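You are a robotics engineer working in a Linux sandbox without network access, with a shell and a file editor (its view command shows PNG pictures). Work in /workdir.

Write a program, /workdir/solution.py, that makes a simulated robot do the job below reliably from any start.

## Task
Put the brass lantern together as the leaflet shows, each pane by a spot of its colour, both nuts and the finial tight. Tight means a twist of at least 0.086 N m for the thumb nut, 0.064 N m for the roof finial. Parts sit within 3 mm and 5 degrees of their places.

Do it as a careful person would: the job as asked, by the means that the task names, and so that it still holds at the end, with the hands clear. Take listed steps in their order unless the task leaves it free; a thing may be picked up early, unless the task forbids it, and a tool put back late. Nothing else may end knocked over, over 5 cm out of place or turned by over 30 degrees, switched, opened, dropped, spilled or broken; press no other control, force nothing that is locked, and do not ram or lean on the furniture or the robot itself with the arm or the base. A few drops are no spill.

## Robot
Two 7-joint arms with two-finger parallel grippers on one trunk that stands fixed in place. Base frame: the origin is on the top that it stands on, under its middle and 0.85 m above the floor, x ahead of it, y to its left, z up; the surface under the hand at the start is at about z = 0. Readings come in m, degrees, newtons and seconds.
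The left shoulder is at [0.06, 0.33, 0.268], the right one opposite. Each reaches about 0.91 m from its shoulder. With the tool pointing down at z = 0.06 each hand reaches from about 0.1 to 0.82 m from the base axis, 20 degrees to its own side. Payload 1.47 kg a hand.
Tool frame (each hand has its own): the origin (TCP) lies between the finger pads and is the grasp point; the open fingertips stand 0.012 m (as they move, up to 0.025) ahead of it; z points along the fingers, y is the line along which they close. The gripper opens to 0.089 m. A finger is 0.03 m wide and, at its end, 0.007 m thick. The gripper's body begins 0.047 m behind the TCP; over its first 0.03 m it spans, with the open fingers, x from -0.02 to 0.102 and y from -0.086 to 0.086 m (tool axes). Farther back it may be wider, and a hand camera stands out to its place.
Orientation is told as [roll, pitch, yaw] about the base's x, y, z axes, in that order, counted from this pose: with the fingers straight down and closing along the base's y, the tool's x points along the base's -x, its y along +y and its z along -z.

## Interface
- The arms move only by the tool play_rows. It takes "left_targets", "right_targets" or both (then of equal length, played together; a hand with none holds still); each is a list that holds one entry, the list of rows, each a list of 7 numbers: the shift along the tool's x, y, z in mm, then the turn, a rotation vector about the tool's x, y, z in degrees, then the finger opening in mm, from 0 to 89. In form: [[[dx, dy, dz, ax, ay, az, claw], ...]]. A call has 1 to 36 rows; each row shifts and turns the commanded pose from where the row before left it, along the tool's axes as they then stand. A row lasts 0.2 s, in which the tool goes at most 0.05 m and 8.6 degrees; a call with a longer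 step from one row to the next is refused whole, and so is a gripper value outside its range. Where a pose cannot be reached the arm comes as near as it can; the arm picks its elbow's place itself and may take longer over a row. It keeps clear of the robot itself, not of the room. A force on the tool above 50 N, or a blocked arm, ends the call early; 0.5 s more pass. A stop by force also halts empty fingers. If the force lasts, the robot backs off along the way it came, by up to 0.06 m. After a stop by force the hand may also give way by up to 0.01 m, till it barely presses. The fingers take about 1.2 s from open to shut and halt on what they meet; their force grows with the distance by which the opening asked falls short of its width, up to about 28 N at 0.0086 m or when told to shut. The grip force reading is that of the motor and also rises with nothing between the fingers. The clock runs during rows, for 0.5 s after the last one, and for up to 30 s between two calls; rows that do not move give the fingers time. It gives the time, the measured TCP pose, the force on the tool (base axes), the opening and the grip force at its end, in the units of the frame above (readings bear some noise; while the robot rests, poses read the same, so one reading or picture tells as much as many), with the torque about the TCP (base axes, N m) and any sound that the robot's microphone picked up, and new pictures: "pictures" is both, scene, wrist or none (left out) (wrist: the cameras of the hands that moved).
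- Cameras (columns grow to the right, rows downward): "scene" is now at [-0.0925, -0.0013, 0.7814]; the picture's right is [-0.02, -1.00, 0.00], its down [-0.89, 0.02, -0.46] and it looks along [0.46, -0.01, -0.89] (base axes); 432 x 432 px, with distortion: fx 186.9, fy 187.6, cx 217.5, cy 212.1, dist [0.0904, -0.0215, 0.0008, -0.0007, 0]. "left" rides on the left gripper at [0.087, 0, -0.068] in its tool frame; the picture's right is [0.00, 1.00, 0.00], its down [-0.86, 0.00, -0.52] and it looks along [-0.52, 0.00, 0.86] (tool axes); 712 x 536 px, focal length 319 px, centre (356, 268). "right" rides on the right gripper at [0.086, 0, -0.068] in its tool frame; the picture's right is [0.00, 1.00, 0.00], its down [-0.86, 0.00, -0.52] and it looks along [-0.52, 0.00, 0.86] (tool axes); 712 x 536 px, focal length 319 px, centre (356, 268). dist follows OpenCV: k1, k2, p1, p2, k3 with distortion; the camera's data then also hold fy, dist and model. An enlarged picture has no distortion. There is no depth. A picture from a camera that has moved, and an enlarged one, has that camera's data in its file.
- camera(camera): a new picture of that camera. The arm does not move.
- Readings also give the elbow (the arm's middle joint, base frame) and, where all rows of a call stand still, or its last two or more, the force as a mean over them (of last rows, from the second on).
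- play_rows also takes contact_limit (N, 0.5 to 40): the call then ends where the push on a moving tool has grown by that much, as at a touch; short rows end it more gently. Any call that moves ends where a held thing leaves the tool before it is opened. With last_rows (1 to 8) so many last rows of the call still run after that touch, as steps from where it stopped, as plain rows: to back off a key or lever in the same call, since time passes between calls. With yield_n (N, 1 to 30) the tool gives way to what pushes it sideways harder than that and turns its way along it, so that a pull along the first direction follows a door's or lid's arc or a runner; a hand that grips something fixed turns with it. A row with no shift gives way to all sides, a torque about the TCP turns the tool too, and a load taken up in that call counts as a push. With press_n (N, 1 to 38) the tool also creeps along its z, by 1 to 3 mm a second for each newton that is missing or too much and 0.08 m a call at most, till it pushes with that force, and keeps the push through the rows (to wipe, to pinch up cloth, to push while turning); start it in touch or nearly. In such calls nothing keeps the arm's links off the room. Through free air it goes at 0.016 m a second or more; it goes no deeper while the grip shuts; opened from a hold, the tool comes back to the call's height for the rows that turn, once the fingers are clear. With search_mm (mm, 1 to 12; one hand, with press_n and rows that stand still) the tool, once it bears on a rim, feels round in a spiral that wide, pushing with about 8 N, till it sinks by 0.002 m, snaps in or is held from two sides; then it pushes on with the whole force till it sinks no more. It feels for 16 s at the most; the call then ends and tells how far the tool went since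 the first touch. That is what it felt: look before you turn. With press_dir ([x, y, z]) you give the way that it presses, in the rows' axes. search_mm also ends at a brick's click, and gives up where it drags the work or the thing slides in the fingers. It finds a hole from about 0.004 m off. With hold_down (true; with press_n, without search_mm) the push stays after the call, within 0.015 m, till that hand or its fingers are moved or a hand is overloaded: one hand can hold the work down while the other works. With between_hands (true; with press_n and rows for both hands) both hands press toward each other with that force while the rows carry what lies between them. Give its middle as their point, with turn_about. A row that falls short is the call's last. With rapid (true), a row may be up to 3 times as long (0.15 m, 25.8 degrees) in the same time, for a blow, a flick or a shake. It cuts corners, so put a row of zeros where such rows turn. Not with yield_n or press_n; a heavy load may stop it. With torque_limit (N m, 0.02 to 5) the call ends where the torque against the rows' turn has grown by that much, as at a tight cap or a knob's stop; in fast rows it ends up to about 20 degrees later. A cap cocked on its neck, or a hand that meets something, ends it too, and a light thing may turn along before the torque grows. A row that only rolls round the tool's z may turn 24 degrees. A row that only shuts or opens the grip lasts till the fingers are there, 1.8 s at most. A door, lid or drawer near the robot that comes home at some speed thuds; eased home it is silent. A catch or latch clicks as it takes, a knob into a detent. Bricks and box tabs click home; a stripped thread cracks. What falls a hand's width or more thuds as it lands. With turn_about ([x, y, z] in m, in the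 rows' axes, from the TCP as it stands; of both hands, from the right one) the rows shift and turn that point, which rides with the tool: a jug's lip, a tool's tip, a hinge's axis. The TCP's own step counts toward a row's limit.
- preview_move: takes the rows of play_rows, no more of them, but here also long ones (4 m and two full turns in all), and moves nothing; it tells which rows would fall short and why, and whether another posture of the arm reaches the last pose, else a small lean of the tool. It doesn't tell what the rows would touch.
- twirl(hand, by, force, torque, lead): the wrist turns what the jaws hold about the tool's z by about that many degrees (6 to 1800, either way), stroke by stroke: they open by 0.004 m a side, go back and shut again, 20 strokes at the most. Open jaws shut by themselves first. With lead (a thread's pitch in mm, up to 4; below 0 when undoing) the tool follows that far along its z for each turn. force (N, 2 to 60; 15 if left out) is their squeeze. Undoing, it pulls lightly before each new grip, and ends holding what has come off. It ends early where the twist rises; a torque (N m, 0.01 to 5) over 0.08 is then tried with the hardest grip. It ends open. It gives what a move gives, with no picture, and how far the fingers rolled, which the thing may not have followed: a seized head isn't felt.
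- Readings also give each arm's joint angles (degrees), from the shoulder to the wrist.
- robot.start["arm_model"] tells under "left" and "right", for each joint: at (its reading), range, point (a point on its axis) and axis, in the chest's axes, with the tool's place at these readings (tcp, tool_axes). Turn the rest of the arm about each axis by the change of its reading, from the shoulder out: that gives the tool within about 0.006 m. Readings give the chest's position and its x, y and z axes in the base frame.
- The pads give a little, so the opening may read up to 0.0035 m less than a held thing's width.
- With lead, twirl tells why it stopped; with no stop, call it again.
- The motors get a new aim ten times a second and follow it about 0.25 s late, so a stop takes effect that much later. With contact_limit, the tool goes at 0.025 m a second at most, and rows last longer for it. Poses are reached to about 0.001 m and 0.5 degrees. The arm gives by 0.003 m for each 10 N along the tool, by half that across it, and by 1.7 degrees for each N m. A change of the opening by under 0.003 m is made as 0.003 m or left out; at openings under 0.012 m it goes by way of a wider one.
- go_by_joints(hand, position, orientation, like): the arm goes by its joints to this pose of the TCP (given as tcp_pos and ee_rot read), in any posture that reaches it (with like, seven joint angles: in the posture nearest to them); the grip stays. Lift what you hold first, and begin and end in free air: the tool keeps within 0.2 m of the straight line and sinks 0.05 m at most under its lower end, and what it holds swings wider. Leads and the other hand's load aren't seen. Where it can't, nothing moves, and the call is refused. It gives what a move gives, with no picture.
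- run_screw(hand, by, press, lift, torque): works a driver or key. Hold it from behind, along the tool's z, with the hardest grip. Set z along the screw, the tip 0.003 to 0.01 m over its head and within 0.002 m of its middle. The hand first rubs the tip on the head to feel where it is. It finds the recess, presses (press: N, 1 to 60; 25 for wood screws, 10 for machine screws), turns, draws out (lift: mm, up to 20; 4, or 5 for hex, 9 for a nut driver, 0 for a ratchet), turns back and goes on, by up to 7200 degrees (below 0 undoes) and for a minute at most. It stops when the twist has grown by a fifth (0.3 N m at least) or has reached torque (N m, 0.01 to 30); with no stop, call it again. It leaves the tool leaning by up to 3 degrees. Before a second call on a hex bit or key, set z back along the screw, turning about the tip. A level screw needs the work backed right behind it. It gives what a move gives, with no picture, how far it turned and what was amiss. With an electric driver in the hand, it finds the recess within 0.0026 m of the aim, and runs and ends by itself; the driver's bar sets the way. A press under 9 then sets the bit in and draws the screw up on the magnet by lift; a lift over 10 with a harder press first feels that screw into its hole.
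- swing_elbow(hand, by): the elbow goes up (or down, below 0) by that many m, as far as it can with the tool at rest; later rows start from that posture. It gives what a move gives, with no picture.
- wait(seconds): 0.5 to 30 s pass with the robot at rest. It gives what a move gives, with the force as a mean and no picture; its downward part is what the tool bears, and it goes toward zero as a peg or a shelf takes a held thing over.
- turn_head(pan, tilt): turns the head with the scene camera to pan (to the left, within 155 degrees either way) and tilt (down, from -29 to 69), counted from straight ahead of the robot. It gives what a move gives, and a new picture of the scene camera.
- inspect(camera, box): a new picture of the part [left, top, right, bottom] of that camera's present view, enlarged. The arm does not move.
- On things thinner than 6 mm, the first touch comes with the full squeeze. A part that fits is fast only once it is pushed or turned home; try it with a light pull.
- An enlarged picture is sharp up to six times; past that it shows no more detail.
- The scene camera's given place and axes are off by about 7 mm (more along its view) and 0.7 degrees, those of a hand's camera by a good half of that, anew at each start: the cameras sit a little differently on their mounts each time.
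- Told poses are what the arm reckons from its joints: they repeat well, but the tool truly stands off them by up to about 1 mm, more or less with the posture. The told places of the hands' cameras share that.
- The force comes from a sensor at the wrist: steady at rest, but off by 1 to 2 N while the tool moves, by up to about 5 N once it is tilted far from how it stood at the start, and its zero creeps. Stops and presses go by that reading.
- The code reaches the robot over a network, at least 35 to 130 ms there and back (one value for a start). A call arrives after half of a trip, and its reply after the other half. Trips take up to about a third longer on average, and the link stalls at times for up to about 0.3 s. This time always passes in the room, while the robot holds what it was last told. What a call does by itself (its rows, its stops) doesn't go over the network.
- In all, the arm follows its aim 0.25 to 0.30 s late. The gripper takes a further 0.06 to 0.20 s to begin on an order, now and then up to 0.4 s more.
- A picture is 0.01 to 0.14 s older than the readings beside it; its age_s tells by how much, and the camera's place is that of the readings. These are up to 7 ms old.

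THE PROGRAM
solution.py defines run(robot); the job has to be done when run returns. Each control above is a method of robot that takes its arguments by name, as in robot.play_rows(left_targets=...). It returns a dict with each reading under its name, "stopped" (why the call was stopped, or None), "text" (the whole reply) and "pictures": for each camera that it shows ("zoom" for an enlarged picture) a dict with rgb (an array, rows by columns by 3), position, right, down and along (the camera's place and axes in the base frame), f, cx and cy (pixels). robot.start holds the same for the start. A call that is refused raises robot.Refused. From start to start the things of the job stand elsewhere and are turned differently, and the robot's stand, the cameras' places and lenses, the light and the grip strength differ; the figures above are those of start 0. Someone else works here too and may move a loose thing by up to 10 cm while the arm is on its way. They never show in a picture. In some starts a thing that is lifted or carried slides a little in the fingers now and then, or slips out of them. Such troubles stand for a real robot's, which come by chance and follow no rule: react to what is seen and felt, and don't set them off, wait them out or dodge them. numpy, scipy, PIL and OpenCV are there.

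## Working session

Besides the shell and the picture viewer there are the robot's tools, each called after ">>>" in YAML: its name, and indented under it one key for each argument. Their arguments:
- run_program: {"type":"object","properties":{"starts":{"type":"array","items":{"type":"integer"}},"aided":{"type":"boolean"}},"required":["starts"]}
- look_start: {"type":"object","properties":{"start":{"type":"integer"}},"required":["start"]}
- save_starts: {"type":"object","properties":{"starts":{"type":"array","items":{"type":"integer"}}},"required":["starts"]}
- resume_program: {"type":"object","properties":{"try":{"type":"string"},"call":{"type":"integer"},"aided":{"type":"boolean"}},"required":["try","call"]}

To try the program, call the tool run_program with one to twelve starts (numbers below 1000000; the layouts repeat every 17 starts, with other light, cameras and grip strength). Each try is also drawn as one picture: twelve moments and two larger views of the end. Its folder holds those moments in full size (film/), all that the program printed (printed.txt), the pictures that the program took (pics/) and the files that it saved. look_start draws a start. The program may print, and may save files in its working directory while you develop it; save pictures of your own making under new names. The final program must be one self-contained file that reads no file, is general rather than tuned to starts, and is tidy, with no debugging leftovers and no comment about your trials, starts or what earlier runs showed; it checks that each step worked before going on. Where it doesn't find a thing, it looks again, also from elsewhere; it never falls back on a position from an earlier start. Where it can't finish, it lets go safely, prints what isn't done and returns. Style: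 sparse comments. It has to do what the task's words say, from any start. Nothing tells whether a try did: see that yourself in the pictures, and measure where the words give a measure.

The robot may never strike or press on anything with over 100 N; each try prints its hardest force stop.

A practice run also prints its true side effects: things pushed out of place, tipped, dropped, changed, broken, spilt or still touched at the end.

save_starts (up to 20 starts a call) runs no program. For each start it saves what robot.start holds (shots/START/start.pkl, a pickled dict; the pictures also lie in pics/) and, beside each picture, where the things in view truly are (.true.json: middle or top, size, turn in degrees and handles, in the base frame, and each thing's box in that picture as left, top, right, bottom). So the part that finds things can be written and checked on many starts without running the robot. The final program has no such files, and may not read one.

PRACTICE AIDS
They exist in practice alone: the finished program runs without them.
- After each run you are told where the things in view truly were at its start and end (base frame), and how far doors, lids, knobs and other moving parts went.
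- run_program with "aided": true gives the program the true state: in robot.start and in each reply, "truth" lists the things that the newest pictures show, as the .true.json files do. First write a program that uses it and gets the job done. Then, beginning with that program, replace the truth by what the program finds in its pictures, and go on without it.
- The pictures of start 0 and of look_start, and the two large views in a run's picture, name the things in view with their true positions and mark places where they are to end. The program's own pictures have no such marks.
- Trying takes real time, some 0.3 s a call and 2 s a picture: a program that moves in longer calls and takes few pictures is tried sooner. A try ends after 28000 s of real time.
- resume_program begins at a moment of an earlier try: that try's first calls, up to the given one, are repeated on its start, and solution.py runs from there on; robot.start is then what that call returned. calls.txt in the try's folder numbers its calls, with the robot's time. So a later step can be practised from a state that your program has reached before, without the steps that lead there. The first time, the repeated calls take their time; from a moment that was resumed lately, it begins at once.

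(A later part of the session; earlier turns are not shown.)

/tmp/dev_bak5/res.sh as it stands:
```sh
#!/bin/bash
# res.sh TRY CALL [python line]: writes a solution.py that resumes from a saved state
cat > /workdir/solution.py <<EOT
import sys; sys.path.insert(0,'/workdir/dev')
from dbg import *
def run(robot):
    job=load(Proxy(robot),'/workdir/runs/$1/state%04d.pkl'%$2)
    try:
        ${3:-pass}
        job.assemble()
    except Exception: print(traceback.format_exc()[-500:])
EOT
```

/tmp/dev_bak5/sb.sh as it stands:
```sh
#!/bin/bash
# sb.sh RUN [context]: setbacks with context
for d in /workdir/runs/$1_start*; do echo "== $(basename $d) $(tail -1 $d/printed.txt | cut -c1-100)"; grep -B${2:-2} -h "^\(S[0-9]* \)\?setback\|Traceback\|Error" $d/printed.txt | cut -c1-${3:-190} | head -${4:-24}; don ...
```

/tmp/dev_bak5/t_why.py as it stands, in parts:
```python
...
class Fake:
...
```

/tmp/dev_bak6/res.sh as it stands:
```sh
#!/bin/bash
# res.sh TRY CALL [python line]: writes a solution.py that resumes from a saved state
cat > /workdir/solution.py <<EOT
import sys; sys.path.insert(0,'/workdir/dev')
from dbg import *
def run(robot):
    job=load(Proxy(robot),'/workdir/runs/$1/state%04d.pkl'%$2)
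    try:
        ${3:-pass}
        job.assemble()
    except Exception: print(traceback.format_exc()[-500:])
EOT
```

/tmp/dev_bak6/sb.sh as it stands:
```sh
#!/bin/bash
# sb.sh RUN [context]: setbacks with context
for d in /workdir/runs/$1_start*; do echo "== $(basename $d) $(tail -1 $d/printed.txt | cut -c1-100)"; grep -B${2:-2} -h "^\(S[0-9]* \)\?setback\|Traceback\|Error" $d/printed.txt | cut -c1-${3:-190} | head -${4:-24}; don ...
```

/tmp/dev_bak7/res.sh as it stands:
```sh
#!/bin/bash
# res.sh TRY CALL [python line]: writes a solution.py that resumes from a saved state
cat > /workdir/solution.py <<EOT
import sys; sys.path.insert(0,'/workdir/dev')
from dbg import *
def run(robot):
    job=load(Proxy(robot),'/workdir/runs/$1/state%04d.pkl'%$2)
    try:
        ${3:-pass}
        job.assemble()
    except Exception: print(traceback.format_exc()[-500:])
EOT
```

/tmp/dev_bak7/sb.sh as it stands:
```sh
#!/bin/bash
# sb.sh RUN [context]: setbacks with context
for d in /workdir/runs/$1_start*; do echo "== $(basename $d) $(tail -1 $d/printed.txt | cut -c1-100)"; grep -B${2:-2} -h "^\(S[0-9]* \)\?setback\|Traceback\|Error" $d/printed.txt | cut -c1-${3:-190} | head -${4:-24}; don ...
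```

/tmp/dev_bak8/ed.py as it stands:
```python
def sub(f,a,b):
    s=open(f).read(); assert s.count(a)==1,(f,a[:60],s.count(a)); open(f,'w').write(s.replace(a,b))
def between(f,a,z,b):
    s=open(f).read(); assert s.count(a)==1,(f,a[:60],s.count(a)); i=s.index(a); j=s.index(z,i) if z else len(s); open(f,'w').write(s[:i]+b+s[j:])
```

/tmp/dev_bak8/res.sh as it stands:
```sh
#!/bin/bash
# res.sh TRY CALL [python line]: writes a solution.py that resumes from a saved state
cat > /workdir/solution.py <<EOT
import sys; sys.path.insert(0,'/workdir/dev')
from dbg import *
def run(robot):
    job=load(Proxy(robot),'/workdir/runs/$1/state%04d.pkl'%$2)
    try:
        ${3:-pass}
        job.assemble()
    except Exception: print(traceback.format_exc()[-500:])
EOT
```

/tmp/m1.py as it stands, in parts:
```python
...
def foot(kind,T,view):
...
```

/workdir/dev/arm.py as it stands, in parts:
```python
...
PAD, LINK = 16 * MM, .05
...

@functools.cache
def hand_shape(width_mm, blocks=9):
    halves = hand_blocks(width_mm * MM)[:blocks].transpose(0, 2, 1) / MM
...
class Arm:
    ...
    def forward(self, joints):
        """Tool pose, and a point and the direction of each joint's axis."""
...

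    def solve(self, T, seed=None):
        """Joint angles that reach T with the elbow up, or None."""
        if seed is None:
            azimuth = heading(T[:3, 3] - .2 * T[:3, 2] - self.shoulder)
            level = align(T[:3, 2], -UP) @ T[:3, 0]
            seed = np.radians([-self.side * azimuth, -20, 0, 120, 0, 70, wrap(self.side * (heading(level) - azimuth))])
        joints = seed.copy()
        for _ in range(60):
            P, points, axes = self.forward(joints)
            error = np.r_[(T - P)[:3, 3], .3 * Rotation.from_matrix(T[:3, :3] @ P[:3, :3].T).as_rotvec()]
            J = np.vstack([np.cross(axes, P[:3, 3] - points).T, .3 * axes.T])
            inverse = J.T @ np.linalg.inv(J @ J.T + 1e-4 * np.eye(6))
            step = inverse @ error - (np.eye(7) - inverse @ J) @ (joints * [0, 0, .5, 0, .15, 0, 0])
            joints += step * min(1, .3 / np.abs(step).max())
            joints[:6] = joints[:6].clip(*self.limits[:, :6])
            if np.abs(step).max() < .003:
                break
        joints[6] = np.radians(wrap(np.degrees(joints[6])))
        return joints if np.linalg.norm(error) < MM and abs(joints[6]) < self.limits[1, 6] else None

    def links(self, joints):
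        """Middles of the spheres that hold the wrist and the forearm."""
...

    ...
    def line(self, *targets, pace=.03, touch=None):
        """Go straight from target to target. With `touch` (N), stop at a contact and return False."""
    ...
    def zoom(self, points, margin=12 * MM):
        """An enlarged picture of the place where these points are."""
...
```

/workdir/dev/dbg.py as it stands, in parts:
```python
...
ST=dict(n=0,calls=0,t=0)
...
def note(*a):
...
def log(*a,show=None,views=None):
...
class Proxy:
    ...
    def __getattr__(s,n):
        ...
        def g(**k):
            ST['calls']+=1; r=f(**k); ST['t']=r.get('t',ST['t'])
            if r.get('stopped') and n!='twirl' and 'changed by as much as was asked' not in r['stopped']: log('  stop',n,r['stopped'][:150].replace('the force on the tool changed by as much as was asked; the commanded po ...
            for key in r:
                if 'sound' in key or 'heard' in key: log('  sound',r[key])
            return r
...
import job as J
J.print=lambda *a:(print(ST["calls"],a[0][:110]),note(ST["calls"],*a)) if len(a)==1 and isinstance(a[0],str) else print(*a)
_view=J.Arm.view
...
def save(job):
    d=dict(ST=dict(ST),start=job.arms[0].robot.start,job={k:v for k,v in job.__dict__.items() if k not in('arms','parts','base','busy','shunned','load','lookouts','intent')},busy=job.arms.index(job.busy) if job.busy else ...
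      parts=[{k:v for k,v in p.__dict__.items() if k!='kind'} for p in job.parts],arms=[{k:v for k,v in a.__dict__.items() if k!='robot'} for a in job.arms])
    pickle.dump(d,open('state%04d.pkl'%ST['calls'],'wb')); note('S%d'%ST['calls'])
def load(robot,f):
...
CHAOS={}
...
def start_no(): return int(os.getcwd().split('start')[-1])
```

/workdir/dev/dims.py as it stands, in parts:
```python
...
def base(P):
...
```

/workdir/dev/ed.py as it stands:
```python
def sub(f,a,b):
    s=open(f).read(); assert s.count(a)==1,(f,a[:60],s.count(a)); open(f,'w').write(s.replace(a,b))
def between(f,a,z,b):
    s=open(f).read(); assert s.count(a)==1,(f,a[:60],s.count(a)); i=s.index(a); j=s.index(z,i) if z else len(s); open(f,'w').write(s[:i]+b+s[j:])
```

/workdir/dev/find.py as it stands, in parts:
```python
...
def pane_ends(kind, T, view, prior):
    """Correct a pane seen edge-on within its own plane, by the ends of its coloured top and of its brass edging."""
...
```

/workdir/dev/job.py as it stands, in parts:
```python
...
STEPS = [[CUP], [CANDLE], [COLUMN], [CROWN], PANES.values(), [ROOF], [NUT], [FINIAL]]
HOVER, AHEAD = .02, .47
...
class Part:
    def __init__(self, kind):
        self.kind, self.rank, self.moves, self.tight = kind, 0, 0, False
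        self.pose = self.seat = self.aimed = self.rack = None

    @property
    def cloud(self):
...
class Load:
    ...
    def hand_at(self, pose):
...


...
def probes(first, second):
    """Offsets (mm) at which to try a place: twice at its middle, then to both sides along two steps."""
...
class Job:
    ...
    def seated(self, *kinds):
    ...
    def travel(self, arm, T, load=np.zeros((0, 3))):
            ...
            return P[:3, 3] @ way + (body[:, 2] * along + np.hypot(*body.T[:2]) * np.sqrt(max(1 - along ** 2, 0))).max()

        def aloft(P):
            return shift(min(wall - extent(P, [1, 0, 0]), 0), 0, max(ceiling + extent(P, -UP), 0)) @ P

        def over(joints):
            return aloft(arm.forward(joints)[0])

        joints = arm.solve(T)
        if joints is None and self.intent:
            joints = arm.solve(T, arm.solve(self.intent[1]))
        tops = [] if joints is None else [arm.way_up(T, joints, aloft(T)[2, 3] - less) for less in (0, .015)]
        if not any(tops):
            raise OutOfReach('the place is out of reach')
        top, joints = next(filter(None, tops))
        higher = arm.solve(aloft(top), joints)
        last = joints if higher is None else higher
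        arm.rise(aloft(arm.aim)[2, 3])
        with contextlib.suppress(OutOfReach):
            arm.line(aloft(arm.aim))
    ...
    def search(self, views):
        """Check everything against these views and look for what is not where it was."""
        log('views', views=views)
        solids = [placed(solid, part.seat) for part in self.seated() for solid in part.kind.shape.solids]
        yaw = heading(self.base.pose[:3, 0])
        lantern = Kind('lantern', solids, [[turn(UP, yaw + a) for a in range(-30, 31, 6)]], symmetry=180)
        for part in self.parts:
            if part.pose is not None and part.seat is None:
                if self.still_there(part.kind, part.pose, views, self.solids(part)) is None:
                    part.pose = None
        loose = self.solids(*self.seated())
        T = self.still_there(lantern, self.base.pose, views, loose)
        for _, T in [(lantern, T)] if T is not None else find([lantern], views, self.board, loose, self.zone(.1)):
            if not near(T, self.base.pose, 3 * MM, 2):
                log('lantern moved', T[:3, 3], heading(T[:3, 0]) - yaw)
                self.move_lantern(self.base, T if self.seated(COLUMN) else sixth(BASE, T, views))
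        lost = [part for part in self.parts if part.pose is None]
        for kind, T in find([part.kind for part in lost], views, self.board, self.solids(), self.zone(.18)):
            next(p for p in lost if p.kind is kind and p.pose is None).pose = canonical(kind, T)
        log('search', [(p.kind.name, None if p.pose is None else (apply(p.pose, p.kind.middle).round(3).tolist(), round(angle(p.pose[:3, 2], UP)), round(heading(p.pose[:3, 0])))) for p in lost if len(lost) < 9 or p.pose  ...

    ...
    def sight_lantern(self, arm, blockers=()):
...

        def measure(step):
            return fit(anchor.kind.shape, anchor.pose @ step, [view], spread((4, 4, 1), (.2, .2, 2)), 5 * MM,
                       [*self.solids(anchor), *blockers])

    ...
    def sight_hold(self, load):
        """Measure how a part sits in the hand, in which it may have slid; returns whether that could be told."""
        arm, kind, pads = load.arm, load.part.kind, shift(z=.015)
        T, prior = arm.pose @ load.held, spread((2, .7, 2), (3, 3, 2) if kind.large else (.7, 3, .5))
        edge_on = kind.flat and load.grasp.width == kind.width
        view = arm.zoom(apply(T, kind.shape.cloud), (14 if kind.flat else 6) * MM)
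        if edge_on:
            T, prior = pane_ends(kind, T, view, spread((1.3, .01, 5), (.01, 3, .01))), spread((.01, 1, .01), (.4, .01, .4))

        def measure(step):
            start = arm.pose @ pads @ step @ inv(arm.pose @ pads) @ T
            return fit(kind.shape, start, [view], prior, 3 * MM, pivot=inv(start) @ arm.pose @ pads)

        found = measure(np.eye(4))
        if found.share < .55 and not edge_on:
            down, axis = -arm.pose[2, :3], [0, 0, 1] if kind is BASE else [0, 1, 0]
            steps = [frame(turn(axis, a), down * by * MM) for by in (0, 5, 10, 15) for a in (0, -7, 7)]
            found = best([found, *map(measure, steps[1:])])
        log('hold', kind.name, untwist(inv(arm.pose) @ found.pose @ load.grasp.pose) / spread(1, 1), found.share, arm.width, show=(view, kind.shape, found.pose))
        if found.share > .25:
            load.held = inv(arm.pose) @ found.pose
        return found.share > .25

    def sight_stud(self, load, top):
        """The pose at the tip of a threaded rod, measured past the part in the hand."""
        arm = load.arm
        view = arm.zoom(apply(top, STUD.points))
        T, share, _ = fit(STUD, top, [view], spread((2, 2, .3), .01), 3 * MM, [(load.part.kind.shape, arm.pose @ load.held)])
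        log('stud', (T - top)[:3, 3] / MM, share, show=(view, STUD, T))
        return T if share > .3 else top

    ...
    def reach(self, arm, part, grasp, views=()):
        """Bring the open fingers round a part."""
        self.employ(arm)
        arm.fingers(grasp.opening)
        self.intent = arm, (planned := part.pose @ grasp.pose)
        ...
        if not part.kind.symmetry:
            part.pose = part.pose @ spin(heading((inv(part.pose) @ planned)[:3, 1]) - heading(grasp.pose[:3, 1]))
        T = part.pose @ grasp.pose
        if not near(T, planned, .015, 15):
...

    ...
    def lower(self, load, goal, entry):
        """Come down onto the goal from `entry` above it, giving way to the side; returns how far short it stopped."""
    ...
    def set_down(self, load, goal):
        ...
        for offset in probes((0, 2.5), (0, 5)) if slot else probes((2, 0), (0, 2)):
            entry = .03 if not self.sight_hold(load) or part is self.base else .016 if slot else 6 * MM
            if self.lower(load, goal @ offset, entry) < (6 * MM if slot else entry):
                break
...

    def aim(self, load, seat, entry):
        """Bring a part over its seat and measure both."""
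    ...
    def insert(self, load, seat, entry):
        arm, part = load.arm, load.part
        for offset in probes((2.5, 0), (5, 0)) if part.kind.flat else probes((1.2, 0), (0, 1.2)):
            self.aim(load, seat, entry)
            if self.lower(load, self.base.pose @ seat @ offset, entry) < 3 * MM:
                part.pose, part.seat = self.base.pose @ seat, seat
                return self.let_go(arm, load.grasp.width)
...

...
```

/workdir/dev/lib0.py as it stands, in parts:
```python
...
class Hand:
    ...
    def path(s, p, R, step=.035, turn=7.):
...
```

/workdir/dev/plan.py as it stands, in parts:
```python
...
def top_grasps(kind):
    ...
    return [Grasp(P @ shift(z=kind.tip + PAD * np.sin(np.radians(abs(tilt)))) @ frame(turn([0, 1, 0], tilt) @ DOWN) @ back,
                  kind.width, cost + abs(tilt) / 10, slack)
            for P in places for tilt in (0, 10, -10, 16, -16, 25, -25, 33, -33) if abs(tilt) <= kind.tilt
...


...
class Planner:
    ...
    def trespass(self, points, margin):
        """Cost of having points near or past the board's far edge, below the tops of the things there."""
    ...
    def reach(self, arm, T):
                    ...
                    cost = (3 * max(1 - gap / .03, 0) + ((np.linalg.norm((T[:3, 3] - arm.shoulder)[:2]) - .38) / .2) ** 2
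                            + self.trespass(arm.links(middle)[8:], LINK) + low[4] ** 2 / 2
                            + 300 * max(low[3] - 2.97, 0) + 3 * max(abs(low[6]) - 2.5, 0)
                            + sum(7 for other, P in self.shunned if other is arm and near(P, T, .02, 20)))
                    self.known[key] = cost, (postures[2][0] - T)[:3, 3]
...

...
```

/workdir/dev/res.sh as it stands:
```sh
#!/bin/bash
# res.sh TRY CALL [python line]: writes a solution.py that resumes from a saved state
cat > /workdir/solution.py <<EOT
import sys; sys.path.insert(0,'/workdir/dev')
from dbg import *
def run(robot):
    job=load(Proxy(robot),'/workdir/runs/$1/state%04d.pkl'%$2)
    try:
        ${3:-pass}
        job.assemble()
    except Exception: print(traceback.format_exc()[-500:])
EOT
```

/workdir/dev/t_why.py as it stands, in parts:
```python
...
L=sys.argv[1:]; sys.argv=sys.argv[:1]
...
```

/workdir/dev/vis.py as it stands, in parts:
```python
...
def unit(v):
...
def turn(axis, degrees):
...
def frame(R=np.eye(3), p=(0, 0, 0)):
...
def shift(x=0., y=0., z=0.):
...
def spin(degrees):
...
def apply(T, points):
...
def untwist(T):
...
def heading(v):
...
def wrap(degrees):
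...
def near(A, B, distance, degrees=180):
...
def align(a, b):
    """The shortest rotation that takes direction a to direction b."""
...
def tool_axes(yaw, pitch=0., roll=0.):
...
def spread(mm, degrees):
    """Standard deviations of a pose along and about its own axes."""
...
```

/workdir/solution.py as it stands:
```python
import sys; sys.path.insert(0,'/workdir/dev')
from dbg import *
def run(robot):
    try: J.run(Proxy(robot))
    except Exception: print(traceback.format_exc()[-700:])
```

```bash
cd /workdir/dev; cat > t_y.py <<'E'
from t_why import *
job=load(Fake(),'../runs/033_start34/state0751.pkl')
a=job.arms[1]
def ik(T,j5,seed):
    def res(x):
        q=np.r_[x[:4],j5,x[4:]]; P=a.forward(q)[0]
        return np.r_[(T-P)[:3,3],.3*Rotation.from_matrix(T[:3,:3]@P[:3,:3].T).as_rotvec()]
    r=least_squares(res,np.delete(seed,4)); return np.r_[r.x[:4],j5,r.x[4:]],np.linalg.norm(r.fun)
for d in ([-.43,-.18,-.88],[-.25,-.08,-.96],[-.11,-.17,-.98]):
  T=frame(align(-UP,unit(np.array(d)))@tool_axes(140),np.array([.145,-.24,.012])-.022*unit(np.array(d)))
  print(d)
  for s in (1,-1):
    q=np.radians([45-s*70,-60,s*80,165,s*75,80,60])
    for j5 in (75,90,105,90,75,60,45,30):
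        q,e=ik(T,np.radians(j5*s),q); L=a.links(q)
        if e<1e-4: print('  ',np.degrees(q).round(),'wrist',(L[16]-a.shoulder).round(2), 'elbow',(L[31]-a.shoulder).round(2))
E
python t_y.py | awk '!s[$0]++'
```

```text
[-0.43, -0.18, -0.88]
   [ -35. -119.   91.  163.   75.  137.    9.] wrist [0.14 0.18 0.  ] elbow [-0.18  0.19 -0.14]
   [ 134. -164.  263.  163.  105.  208.    8.] wrist [0.14 0.18 0.  ] elbow [ 0.09 -0.02 -0.28]
   [ -35. -157.   93.  159.   75.  172.   -7.] wrist [ 0.15  0.2  -0.01] elbow [-0.06  0.11 -0.27]
   [ -39. -169.   91.  154.   60.  183.  -29.] wrist [ 0.17  0.21 -0.02] elbow [-0.01  0.07 -0.29]
   [ -46. -172.   87.  150.   45.  185.  -47.] wrist [ 0.19  0.21 -0.03] elbow [ 0.01  0.07 -0.29]
   [ -53. -173.   84.  148.   30.  186.  -66.] wrist [ 0.22  0.21 -0.04] elbow [ 0.02  0.06 -0.29]
   [  85. -167. -113.  159.  -75.  172.  158.] wrist [ 0.24  0.07 -0.02] elbow [ 0.04 -0.05 -0.29]
   [ -62. -152. -258.  163. -105.  208.  143.] wrist [ 0.22  0.07 -0.01] elbow [-0.01  0.14 -0.26]
   [   7. -177. -191.  154.  -60.  183.  180.] wrist [ 0.26  0.09 -0.03] elbow [ 0.03  0.01 -0.3 ]
   [ -37. -176. -239.  150.  -45.  185.  199.] wrist [ 0.27  0.11 -0.04] elbow [ 0.03  0.03 -0.29]
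   [ -52. -175. -257.  148.  -30.  186.  217.] wrist [ 0.27  0.13 -0.05] elbow [ 0.03  0.04 -0.29]
[-0.25, -0.08, -0.96]
   [-15. -92.  83. 177.  75. 106.  27.] wrist [0.08 0.13 0.02] elbow [-0.27  0.13 -0.  ]
   [ -15. -145.  100.  175.   90.  157.   19.] wrist [0.08 0.14 0.02] elbow [-0.14  0.09 -0.24]
   [   4. -164.  123.  177.  105.  177.   27.] wrist [0.08 0.13 0.02] elbow [-0.06  0.04 -0.29]
   [ -71. -187.   51.  168.   75.  196.  -10.] wrist [0.1  0.17 0.01] elbow [ 0.04  0.01 -0.29]
   [-104. -183.   20.  165.   60.  192.  -26.] wrist [0.12 0.18 0.01] elbow [ 0.03  0.03 -0.3 ]
   [-154. -182.  -26.  161.   45.  191.  -44.] wrist [ 0.14  0.19 -0.  ] elbow [ 0.02  0.04 -0.29]
   [-200. -183.  -68.  158.   30.  191.  -63.] wrist [ 0.17  0.19 -0.01] elbow [ 0.02  0.04 -0.29]
   [  87. -100.  -89.  177.  -75.  106.  127.] wrist [0.15 0.04 0.01] elbow [ 0.04 -0.29 -0.05]
   [  76. -152. -113.  175.  -90.  157.  135.] wrist [0.16 0.04 0.01] elbow [ 0.02 -0.13 -0.27]
   [  32. -166. -161.  177. -105.  177.  127.] wrist [0.15 0.04 0.01] elbow [-0.01 -0.03 -0.3 ]
   [ -46. -163. -241.  168.  -75.  196.  163.] wrist [ 0.19  0.05 -0.  ] elbow [-0.01  0.08 -0.29]
   [ -42. -168. -239.  165.  -60.  192.  180.] wrist [ 0.21  0.06 -0.01] elbow [ 0.    0.06 -0.29]
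   [ -42. -170. -243.  161.  -45.  191.  198.] wrist [ 0.22  0.08 -0.01] elbow [ 0.01  0.05 -0.29]
   [ -44. -172. -249.  158.  -30.  191.  217.] wrist [ 0.23  0.11 -0.02] elbow [ 0.02  0.05 -0.29]
[-0.11, -0.17, -0.98]
   [  4. -94.  84. 180.  75. 101.  43.] wrist [0.04 0.13 0.02] elbow [-0.3   0.03 -0.02]
   [   7. -140.  104.  178.   90.  147.   37.] wrist [0.04 0.14 0.01] elbow [-0.18  0.03 -0.23]
   [  31. -160.  134.  180.  105.  170.   43.] wrist [0.04 0.13 0.02] elbow [-0.07 -0.   -0.29]
   [ 12. -66.  68. 182.  60.  73.  53.] wrist [0.04 0.12 0.02] elbow [-0.26 -0.01  0.14]
   [ 23. -53.  51. 184.  45.  60.  63.] wrist [0.05 0.11 0.02] elbow [-0.21 -0.04  0.2 ]
   [ 32. -47.  34. 186.  30.  53.  73.] wrist [0.05 0.1  0.02] elbow [-0.17 -0.07  0.23]
   [ 96. -92. -82. 180. -75. 101. 136.] wrist [0.12 0.06 0.02] elbow [ 0.08 -0.29 -0.  ]
   [  95. -138. -101.  178.  -90.  147.  143.] wrist [0.13 0.06 0.02] elbow [ 0.07 -0.18 -0.23]
   [  76. -159. -126.  180. -105.  170.  136.] wrist [0.12 0.06 0.02] elbow [ 0.02 -0.08 -0.29]
   [ 86. -64. -65. 182. -60.  73. 126.] wrist [0.11 0.06 0.02] elbow [ 0.03 -0.26  0.15]
   [ 75. -52. -47. 184. -45.  60. 116.] wrist [0.1  0.06 0.02] elbow [-0.02 -0.21  0.21]
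   [ 64. -47. -30. 186. -30.  53. 107.] wrist [0.09 0.07 0.02] elbow [-0.05 -0.17  0.23]
```

```bash
cd /workdir/dev; python - <<'E'
from ed import *
between('arm.py','    def solve(self, T, seed=None):','        for _ in range(60):','''    def solve(self, T, seed=None):
        """Joint angles that reach T, or None. The elbow is up, or swung aside where that helps close to the foot."""
        if seed is not None:
            return self.settle(T, seed)
        azimuth = heading(T[:3, 3] - .2 * T[:3, 2] - self.shoulder)
        roll, found = self.side * (heading(align(T[:3, 2], -UP) @ T[:3, 0]) - azimuth), []
        for swing in (0, 1, -1) if np.linalg.norm((T[:3, 3] - self.shoulder)[:2]) < .2 else (0,):
            seed = np.array([-self.side * azimuth, -20, 0, 120, 0, 70, roll]) + swing * np.array([-50, -20, 65, 40, 45, 0, -33])
            if (joints := self.settle(T, np.radians(wrap(seed)))) is not None:
                found.append(joints)
                if strain(joints) < .5:
                    break
        return min(found, key=strain, default=None)

    def settle(self, T, seed):
        """Joint angles near the seed that reach T, or None."""
        joints, liked = seed.copy(), np.array([0, 0, 1.1, 0, .8, 0, 0]) * np.round(seed[2] / 1.2)
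''')
sub('arm.py','(joints * [0, 0, .5, 0, .15, 0, 0])','((joints - liked) * [0, 0, .5, 0, .15, 0, 0])')
sub('arm.py','''@functools.cache
def hand_shape''','''def strain(joints):
    """Cost of a posture with the elbow folded tight or swung aside, or with the wrist near the end of its roll."""
    return joints[2] ** 2 + joints[4] ** 2 / 2 + 300 * max(joints[3] - 2.96, 0) + 3 * max(abs(joints[6]) - 2.5, 0)


@functools.cache
def hand_shape''')
sub('plan.py','''                            + self.trespass(arm.links(middle)[8:], LINK) + low[4] ** 2 / 2
                            + 300 * max(low[3] - 2.97, 0) + 3 * max(abs(low[6]) - 2.5, 0)
''','''                            + self.trespass(arm.links(middle)[8:], LINK) + strain(low)
''')
sub('job.py','''        joints = arm.solve(T)
        if joints is None and self.intent:
            joints = arm.solve(T, arm.solve(self.intent[1]))
''','''        bound = self.intent and self.intent[0] is arm and near(self.intent[1], T, .25, 20)
        joints = arm.solve(T, arm.solve(self.intent[1])) if bound else None
        joints = arm.solve(T) if joints is None else joints
''')
# panes
between('job.py','        edge_on = kind.flat and load.grasp.width','        def measure(step):\n            start = arm.pose @ pads','''        view = arm.zoom(apply(T, kind.shape.cloud), (14 if kind.flat else 6) * MM)
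        if kind.flat and load.grasp.width == kind.width:
            load.held = inv(arm.pose) @ pane_ends(kind, T, view, spread((1.3, .01, 5), (.01, 3, .01)))
            log('hold', kind.name, untwist(load.held @ load.grasp.pose) / spread(1, 1), 1, arm.width, show=(view, kind.shape, arm.pose @ load.held))
            return True

''')
sub('job.py','if found.share < .55 and not edge_on:','if found.share < .55:')
sub('job.py','''        arm = load.arm
        arm.line(shift(z=(load.hand_at(goal) - arm.aim)[2, 3] + entry + HOVER) @ arm.aim, pace=.008)
''','''        arm, above = load.arm, load.hand_at(shift(z=entry + HOVER) @ goal)
        arm.line(shift(z=(above - arm.aim)[2, 3]) @ arm.aim, above, pace=.008)
''')
sub('job.py','entry = .03 if not self.sight_hold(load) or part is self.base else .016 if slot else 6 * MM','entry = .03 if not self.sight_hold(load) or slot or part is self.base else 6 * MM')
sub('job.py','''        arm, part = load.arm, load.part
        for offset in probes((2.5, 0), (5, 0)) if part.kind.flat else probes((1.2, 0), (0, 1.2)):
            self.aim(load, seat, entry)
            if self.lower(load, self.base.pose @ seat @ offset, entry) < 3 * MM:
''','''        """Lower a part into its seat. A pane that is stopped may have turned in the fingers, and has to be taken anew."""
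        arm, part = load.arm, load.part
        for offset in itertools.islice(part.probes, 1 if part.kind.flat else 6):
            self.aim(load, seat, entry)
            if self.lower(load, self.base.pose @ seat @ offset, entry) < (4.5 if part.kind.flat else 3.5) * MM:
''')
sub('job.py','''        self.pose = self.seat = self.aimed = self.rack = None
''','''        self.pose = self.seat = self.aimed = self.rack = None
        self.probes = itertools.cycle(probes((2.5, 0), (5, 0)) if kind.flat else probes((1.2, 0), (0, 1.2)))
''')
sub('plan.py','kind.width, cost + abs(tilt) / 10, slack)','kind.width, cost + abs(tilt) / 10 + kind.flat * max(tilt - 10, 0) / 8, slack)')
sub('dbg.py',"if k!='kind'} for p","if k not in('kind','probes')} for p")
sub('dbg.py',"            for key in r:\n","            if n=='play_rows' and r.get('stopped') and (h:='left' if 'left_targets' in k else 'right'): ST['last']=(r[h+'_tcp_pos'],r[h+'_ft_force'],r[h+'_moment'],r[h+'_joint angles'])\n            for key in r:\n")
sub('dbg.py','note(ST["calls"],*a))','note(ST["calls"],*a,ST.get("last") if "met some" in a[0] or "way" in a[0] else ""))')
E
python t_x.py 0 12 > /tmp/a.txt & python t_x.py 1 12 | tail -n +2; wait; cat /tmp/a.txt
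```

```text
0.133 -0.213 r0.138 h-128 13s $8 l w29 obs8.3 j4=130 [-0.   -0.33 -0.94] | $9 l w31 obs10.6 j4=118 [-0.27 -0.21 -0.94]
0.129 -0.425 r0.118 h -35 12s $13 r w29 obs51.9 j4=168 [-0.47  0.33 -0.82] | $18 r w31 obs52.1 j4=169 [-0.32  0.38 -0.87]
0.118 -0.418 r0.106 h 169 13s $19 r w29 obs55.5 j4=170 [-0.46  0.27 -0.85] | $19 r w31 obs41.5 j4=168 [-0.58  0.28 -0.77]
0.134 -0.430 r0.124 h  44 25s $19 r w29 obs65.5 j4=170 [-0.09  0.46 -0.88] | $17 r w45 obs50.0 j4=169 [-0.35  0.36 -0.87]
0.151 -0.410 r0.121 h 109 14s $9 r w29 obs32.0 j4=169 [-0.33  0.42 -0.85] | $17 r w46 obs21.9 j4=166 [-0.64 -0.04 -0.77]
0.112 -0.439 r0.121 h 128 13s $13 r w29 obs76.1 j4=169 [-0.31  0.39 -0.87] | $16 r w31 obs75.3 j4=169 [-0.19  0.46 -0.87]
0.118 -0.458 r0.141 h  52 30s $12 r w29 obs100.6 j4=169 [ 0.16  0.51 -0.85] | $16 r w46 obs79.9 j4=168 [-0.3   0.4  -0.87]
0.147 -0.243 r0.123 h -79 11s $16 r w29 obs3.4 j4=169 [-0.08 -0.53 -0.85] | $23 r w46 obs4.1 j4=171 [-0.5   0.03 -0.87]
0.154 -0.230 r0.137 h  58 7s $8 l w29 obs9.0 j4=124 [ 0.03 -0.33 -0.94] | $32 r w44 obs7.2 j4=173 [-0.5   0.02 -0.87]
0.145 -0.414 r0.119 h -37 13s $12 r w29 obs35.4 j4=167 [-0.46  0.35 -0.82] | $17 r w31 obs33.3 j4=169 [-0.46  0.19 -0.87]
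0.145 -0.427 r0.129 h -45 11s $12 r w29 obs46.6 j4=170 [-0.36  0.35 -0.87] | $15 r w31 obs45.9 j4=169 [-0.43  0.25 -0.87]
0.145 -0.240 r0.123 h -35 17s $15 r w29 obs2.7 j4=170 [-0.58  0.19 -0.79] | none
0.141 -0.390 r0.101 h-165 10s $23 r w29 obs23.1 j4=171 [-0.53  0.05 -0.85] | $18 r w31 obs16.4 j4=170 [-0.64  0.   -0.77]
0.111 -0.236 r0.108 h  15 11s $8 r w29 obs37.6 j4=169 [-0.51 -0.31 -0.8 ] | $16 r w46 obs20.6 j4=167 [-0.   -0.64 -0.77]
0.132 -0.229 r0.124 h 156 18s $20 r w29 obs12.2 j4=171 [-0.53  0.04 -0.85] | $13 l w46 obs3.9 j4=126 [-0.05 -0.34 -0.94]
0.116 -0.232 r0.113 h-159 13s $10 r w29 obs34.4 j4=170 [-0.4  -0.35 -0.85] | $12 r w44 obs13.9 j4=167 [-0.1  -0.64 -0.77]
0.122 -0.421 r0.110 h -18 15s $13 r w29 obs55.4 j4=168 [-0.49  0.34 -0.8 ] | $18 r w31 obs39.7 j4=169 [-0.64  0.03 -0.77]
0.126 -0.408 r0.103 h-147 8s $39 r w29 obs51.8 j4=174 [-0.43  0.19 -0.88] | $22 r w46 obs30.0 j4=168 [-0.48  0.43 -0.77]
0.113 -0.215 r0.127 h -49 17s $12 r w29 obs19.3 j4=169 [-0.12 -0.45 -0.88] | $8 l w46 obs21.4 j4=123 [-0.19 -0.29 -0.94]
0.129 -0.212 r0.137 h  -0 20s $7 r w29 obs22.2 j4=166 [-0.57 -0.17 -0.8 ] | $9 l w46 obs4.4 j4=129 [-0.09 -0.33 -0.94]
0.110 -0.207 r0.133 h 140 20s $9 r w29 obs19.2 j4=170 [-0.12 -0.42 -0.9 ] | $7 l w46 obs19.0 j4=128 [-0.14 -0.31 -0.94]
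0.152 -0.220 r0.144 h -84 5s $17 r w29 obs6.6 j4=171 [ 0.23 -0.48 -0.85] | $11 l w46 obs5.5 j4=109 [-0.32 -0.12 -0.94]
0.139 -0.239 r0.120 h-128 7s $11 l w29 obs3.7 j4=110 [-0.45 -0.29 -0.85] | $17 l w35 obs2.5 j4=107 [-0.32 -0.13 -0.94]
```

```bash
cd /workdir/dev; bash res.sh 033_start34 751
```

```text
(no output)
```

>>> resume_program:
  try: "033_start34"
  call: 751

```text
start 34: the program ran to its end; ended at 2013 s after 60 calls; force stops 0; side effects: none; picture: runs/034_start34/film.png
truly, at the start (base frame, m): lantern base middle [0.292, 0.015, 0.075], turned -90.0 degrees; candle cup middle [0.212, 0.14, 0.024], turned -90.0 degrees; short candle middle [0.362, 0.338, 0.037], turned 38.0 degrees; lantern column middle [0.207, 0.345, 0.05], turned -90.0 degrees; lantern column middle [0.207, 0.3, 0.05], turned -90.0 degrees; lantern column middle [0.207, 0.255, 0.05], turned -90.0 degrees; lantern column middle [0.257, 0.345, 0.05], turned -90.0 degrees; lantern column middle [0.257, 0.3, 0.05], turned -90.0 degrees; lantern column middle [0.257, 0.255, 0.05], turned -90.0 degrees; slotted crown middle [0.332, 0.19, 0.024], turned -90.0 degrees; red pane middle [0.198, -0.195, 0.059], turned -90.0 degrees; green pane middle [0.238, -0.12, 0.059], turned -90.0 degrees; blue pane middle [0.278, -0.195, 0.059], turned -90.0 degrees; red pane middle [0.278, -0.12, 0.059], turned -90.0 degrees; green pane middle [0.238, -0.195, 0.059], turned -90.0 degrees; blue pane middle [0.198, -0.12, 0.059], turned -90.0 degrees
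truly, at the end (base frame, m): lantern base middle [0.293, 0.015, 0.075], turned -90.0 degrees; candle cup middle [0.293, 0.015, 0.04], turned -7.0 degrees; short candle middle [0.293, 0.015, 0.057], turned 84.0 degrees; lantern column middle [0.293, -0.05, 0.065], turned -139.0 degrees; lantern column middle [0.349, -0.018, 0.065], turned 142.0 degrees; lantern column middle [0.293, 0.082, 0.065], turned -143.0 degrees; lantern column middle [0.35, 0.049, 0.065], turned 99.0 degrees; lantern column middle [0.236, 0.048, 0.065], turned -127.0 degrees; lantern column middle [0.235, -0.017, 0.065], turned -135.0 degrees; slotted crown middle [0.294, 0.016, 0.107], turned -90.0 degrees; green pane middle [0.263, -0.034, 0.075], turned -30.0 degrees; blue pane middle [0.265, 0.066, 0.075], turned -150.0 degrees; red pane middle [0.237, 0.015, 0.075], turned -90.0 degrees; lantern roof middle [0.294, 0.016, 0.148], turned -90.0 degrees; thumb nut middle [0.292, -0.051, 0.138], turned 161.0 degrees; thumb nut middle [0.293, 0.081, 0.138], turned 53.0 degrees
```

```bash
cd /workdir/runs/034_start34; cut -c1-260 log.txt
```

```text
756/1745 sight finial [0.1449 -0.2402 0.0143] d [0.0002 0.0001 0.0001] tilt 89.77 0.7395 0.8994 #92
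758/1748 sight finial [0.1451 -0.2402 0.0142] d [0.0002 0.0001 -0.0001] tilt 89.96 0.7242 0.865 #93
758/1748 plan move finial right 35 [-0.5702 0.1796 -0.8017] [0.3333 -0.3119 0.0120] [0.0 0.0 1.0] 20.95 
767/1785 sight finial [0.1452 -0.2400 0.0146] d [0.0001 0.0001 0.0003] tilt 89.72 0.6938 0.8289 #94
770/1791 grip finial 0.0289 [0.1 0.4 -0.1 -0.1 -0.1 -0.0] 
779/1809 hold finial [-1.3 -0.2 0.6 0.4 -0.0 0.3] 0.5265 0.0289 #95
781/1813 lowered [0.1474 0.2170 0.1321] 0.0469 [-0.2 0.4 1.3] 
S783
783/1815 plan seat finial right 55 105.4 cost 1.895 tilt 0.0001146 
789/1829 sight finial [0.3330 -0.3129 0.0343] d [-0.0004 -0.0010 -0.0000] tilt 0.4797 0.6769 0.9676 #96
792/1834 grip finial 0.0283 [-0.8 -0.1 -0.4 0.0 -0.0 0.0] 
798/1843 hold finial [0.4 -0.1 0.9 -0.2 0.1 0.1] 0.4039 0.0283 #97
800/1844 lantern roof [0.2939 0.0156 0.1113] d [0.2 0.1 -0.0 -0.0 -0.1 -0.3] 0.5338 #98
801/1844 stud [0.0912 -0.0513 0.0104] 0.4427 #99
803/1848 lowered [-0.8113 -0.0891 0.5515] -0.5511 [-0.3 0.0 1.2] 
806/1912 twirl [0.2940 0.0158 0.2150] 0.0424 {'stopped': None, 't': 1912.4, 'fingers rolled': 900.0, 'strokes': 6} 
807/1974 twirl [0.2934 0.0163 0.2123] 0.0424 {'stopped': None, 't': 1974.3, 'fingers rolled': 900.0, 'strokes': 6} 
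808/2011 twirl [0.2933 0.0165 0.2116] 0.0424 {'stopped': 'the twist at the wrist rose to the torque asked for', 't': 2010.6, 'fingers rolled': 352.0, 'strokes': 4} 
811/2013 tight [0.1018 -0.6594 -0.9234] 0.5103 #100
S811
```

```bash
cd /workdir/dev; cat sb.sh; grep -B5 -A1 "setback" ../runs/033_start32/log.txt | cut -c1-200; for s in 39 34 37; do grep -B2 -A1 "not where" ../runs/033_start$s/log.txt | cut -c1-200; done;  grep -B3 -A1 "slipped" ../runs/033_start44/log.txt | cut -c1-150
```

```text
#!/bin/bash
# sb.sh RUN [context] [width] [lines]: setbacks with context
for d in /workdir/runs/$1_start*; do echo "== $(basename $d) $(tail -1 $d/log.txt | cut -c1-100)"; grep -v '^S[0-9]*$' $d/log.txt | grep -B${2:-2} -h "setback\|Traceback\|Error" | grep -v '^--' | cut -c1-${3:-190} | head -${4:-24}; done
S528
531/1084 sight nut [0.3073 -0.0928 0.0230] d [-0.0004 0.0007 0.0000] tilt 86.87 0.6427 0.9699 #72
533/1088 sight nut [0.3071 -0.0935 0.0220] d [-0.0001 -0.0008 -0.0010] tilt 87.16 0.6354 0.8743 #73
533/1088 plan move nut left None [0.0058 0.0492 -0.9988] [0.3131 -0.2537 0.0223] [0.0 1.0 0.0] 16.83 
546/1133 sight nut [0.3073 -0.0936 0.0224] d [0.0001 -0.0000 0.0004] tilt 87.08 0.691 0.981 #74
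546 setback: the nut lies otherwise than it seemed
568/1167 lantern moved [0.2914 0.0644 0.0154] 0.3915 
--
S568
571/1174 sight nut [0.3074 -0.0929 0.0231] d [0.0001 0.0007 0.0006] tilt 86.59 0.6179 0.9636 #75
573/1178 sight nut [0.3072 -0.0936 0.0222] d [-0.0002 -0.0007 -0.0009] tilt 87.09 0.6203 0.8599 #76
573/1178 plan move nut right None [0.0058 0.0504 -0.9987] [0.3131 -0.2537 0.0223] [0.0 1.0 0.0] 23.24 
577/1210 sight nut [0.3072 -0.0937 0.0223] d [-0.0000 -0.0001 0.0001] tilt 87 0.6454 0.9235 #77
577 setback: the nut lies otherwise than it seemed
606/1258 search [] 
618/1354 plan seat nut right 145 -104.9 cost 1.469 tilt 0.0001146 
625/1369 sight nut [0.2329 0.1967 0.0251] d [0.0014 -0.0013 0.0001] tilt 0.8596 0.01719 0 #82
625 setback: the nut is not where it was
656/1421 search [('nut', ([0.248, 0.117, 0.025], 3, 168))] 
687/1472 plan seat nut right -95 105.3 cost 1.209 tilt 0.0001146 
694/1486 sight nut [0.2217 0.1773 0.0250] d [0.0001 -0.0004 -0.0000] tilt 0.5353 0.02217 0 #86
694 setback: the nut is not where it was
724/1535 search [('nut', ([0.239, 0.232, 0.026], 1, 147))] 
474/926 plan seat roof right -35.7 -60.4 cost 8.863 tilt 0.0001146 
487/952 sight roof [0.4179 -0.2503 0.0519] d [0.0008 0.0021 0.0054] tilt 4.561 0.1255 0.5023 #66
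487 setback: the roof is not where it was
516/1001 search [('roof', ([0.441, -0.284, 0.045], 6, 116))] 
178/366 grip column 0.0143 [0.6 0.1 0.2 -0.1 -0.2 -0.1] 
181/370   stop go_by_joints stopped (right hand): the held thing left the tool; the commanded pose is now the measured one 
181/370   sound thud 
181 setback: the part slipped out of the fingers
211/420 search [('column', ([0.261, 0.281, 0.051], 0, 180))] 
--
338/669 sight crown [0.3317 0.1901 0.0246] d [0.0002 0.0003 -0.0004] tilt 0.1484 0.7141 0.9071 #33
341/674 grip crown 0.0207 [0.6 -0.9 -0.3 -0.1 -0.1 -0.1] 
343/677   stop play_rows stopped in row 4 (right hand): the held thing left the tool; the commanded pose is now the measured one 
343 setback: the part slipped out of the fingers
374/725 search [('crown', ([0.324, 0.191, 0.025], 1, 29))] 
```

```bash
cd /workdir/dev; python - <<'E'
from ed import *
sub('job.py','''            part.pose = part.pose @ spin(heading((inv(part.pose) @ planned)[:3, 1]) - heading(grasp.pose[:3, 1]))
''','''            part.pose = part.pose @ spin(heading((inv(part.pose) @ planned @ inv(grasp.pose))[:3, 0]))
''')
sub('job.py','''            if not near(T, self.base.pose, 3 * MM, 2):
''','''            if len(self.seated()) > 1:
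                T = frame(turn(UP, heading(T[:3, 0]) - yaw) @ self.base.pose[:3, :3], np.r_[T[:2, 3], self.base.pose[2, 3]])
            if not near(T, self.base.pose, 3 * MM, 2):
''')
E
cat > /workdir/solution.py <<'E'
import sys; sys.path.insert(0,'/workdir/dev')
from dbg import *
import dbg
def run(robot):
    n=start_no()
    dbg.CHAOS.update({
     0:dict(column=[(.1,.0,.012),0,0,(.12,-.015,0)]),
     1:dict(column=[0,0,0,0,0,(.06,.012,.012)],cup=[.12]),
     2:dict(cup=[.1,.06,.12],candle=[.12]),
     3:dict(column=[0,0,(.12,.01,-.01),0,0,(.12,0,.01)],crown=[(.12,.01,.02)]),
     7:dict(candle=[0,.1],column=[0,(.04,.01,0)],crown=[(.08,-.02,-.02)]),
     12:dict(base=[.04],cup=[(.13,.02,0)],column=[0,0,0,(.09,-.01,.01)]),
    }[n%17])
    J.STEPS[4:]=[]
    try: J.run(Proxy(robot))
    except Exception: print(traceback.format_exc()[-700:])
E
```

```text
(no output)
```

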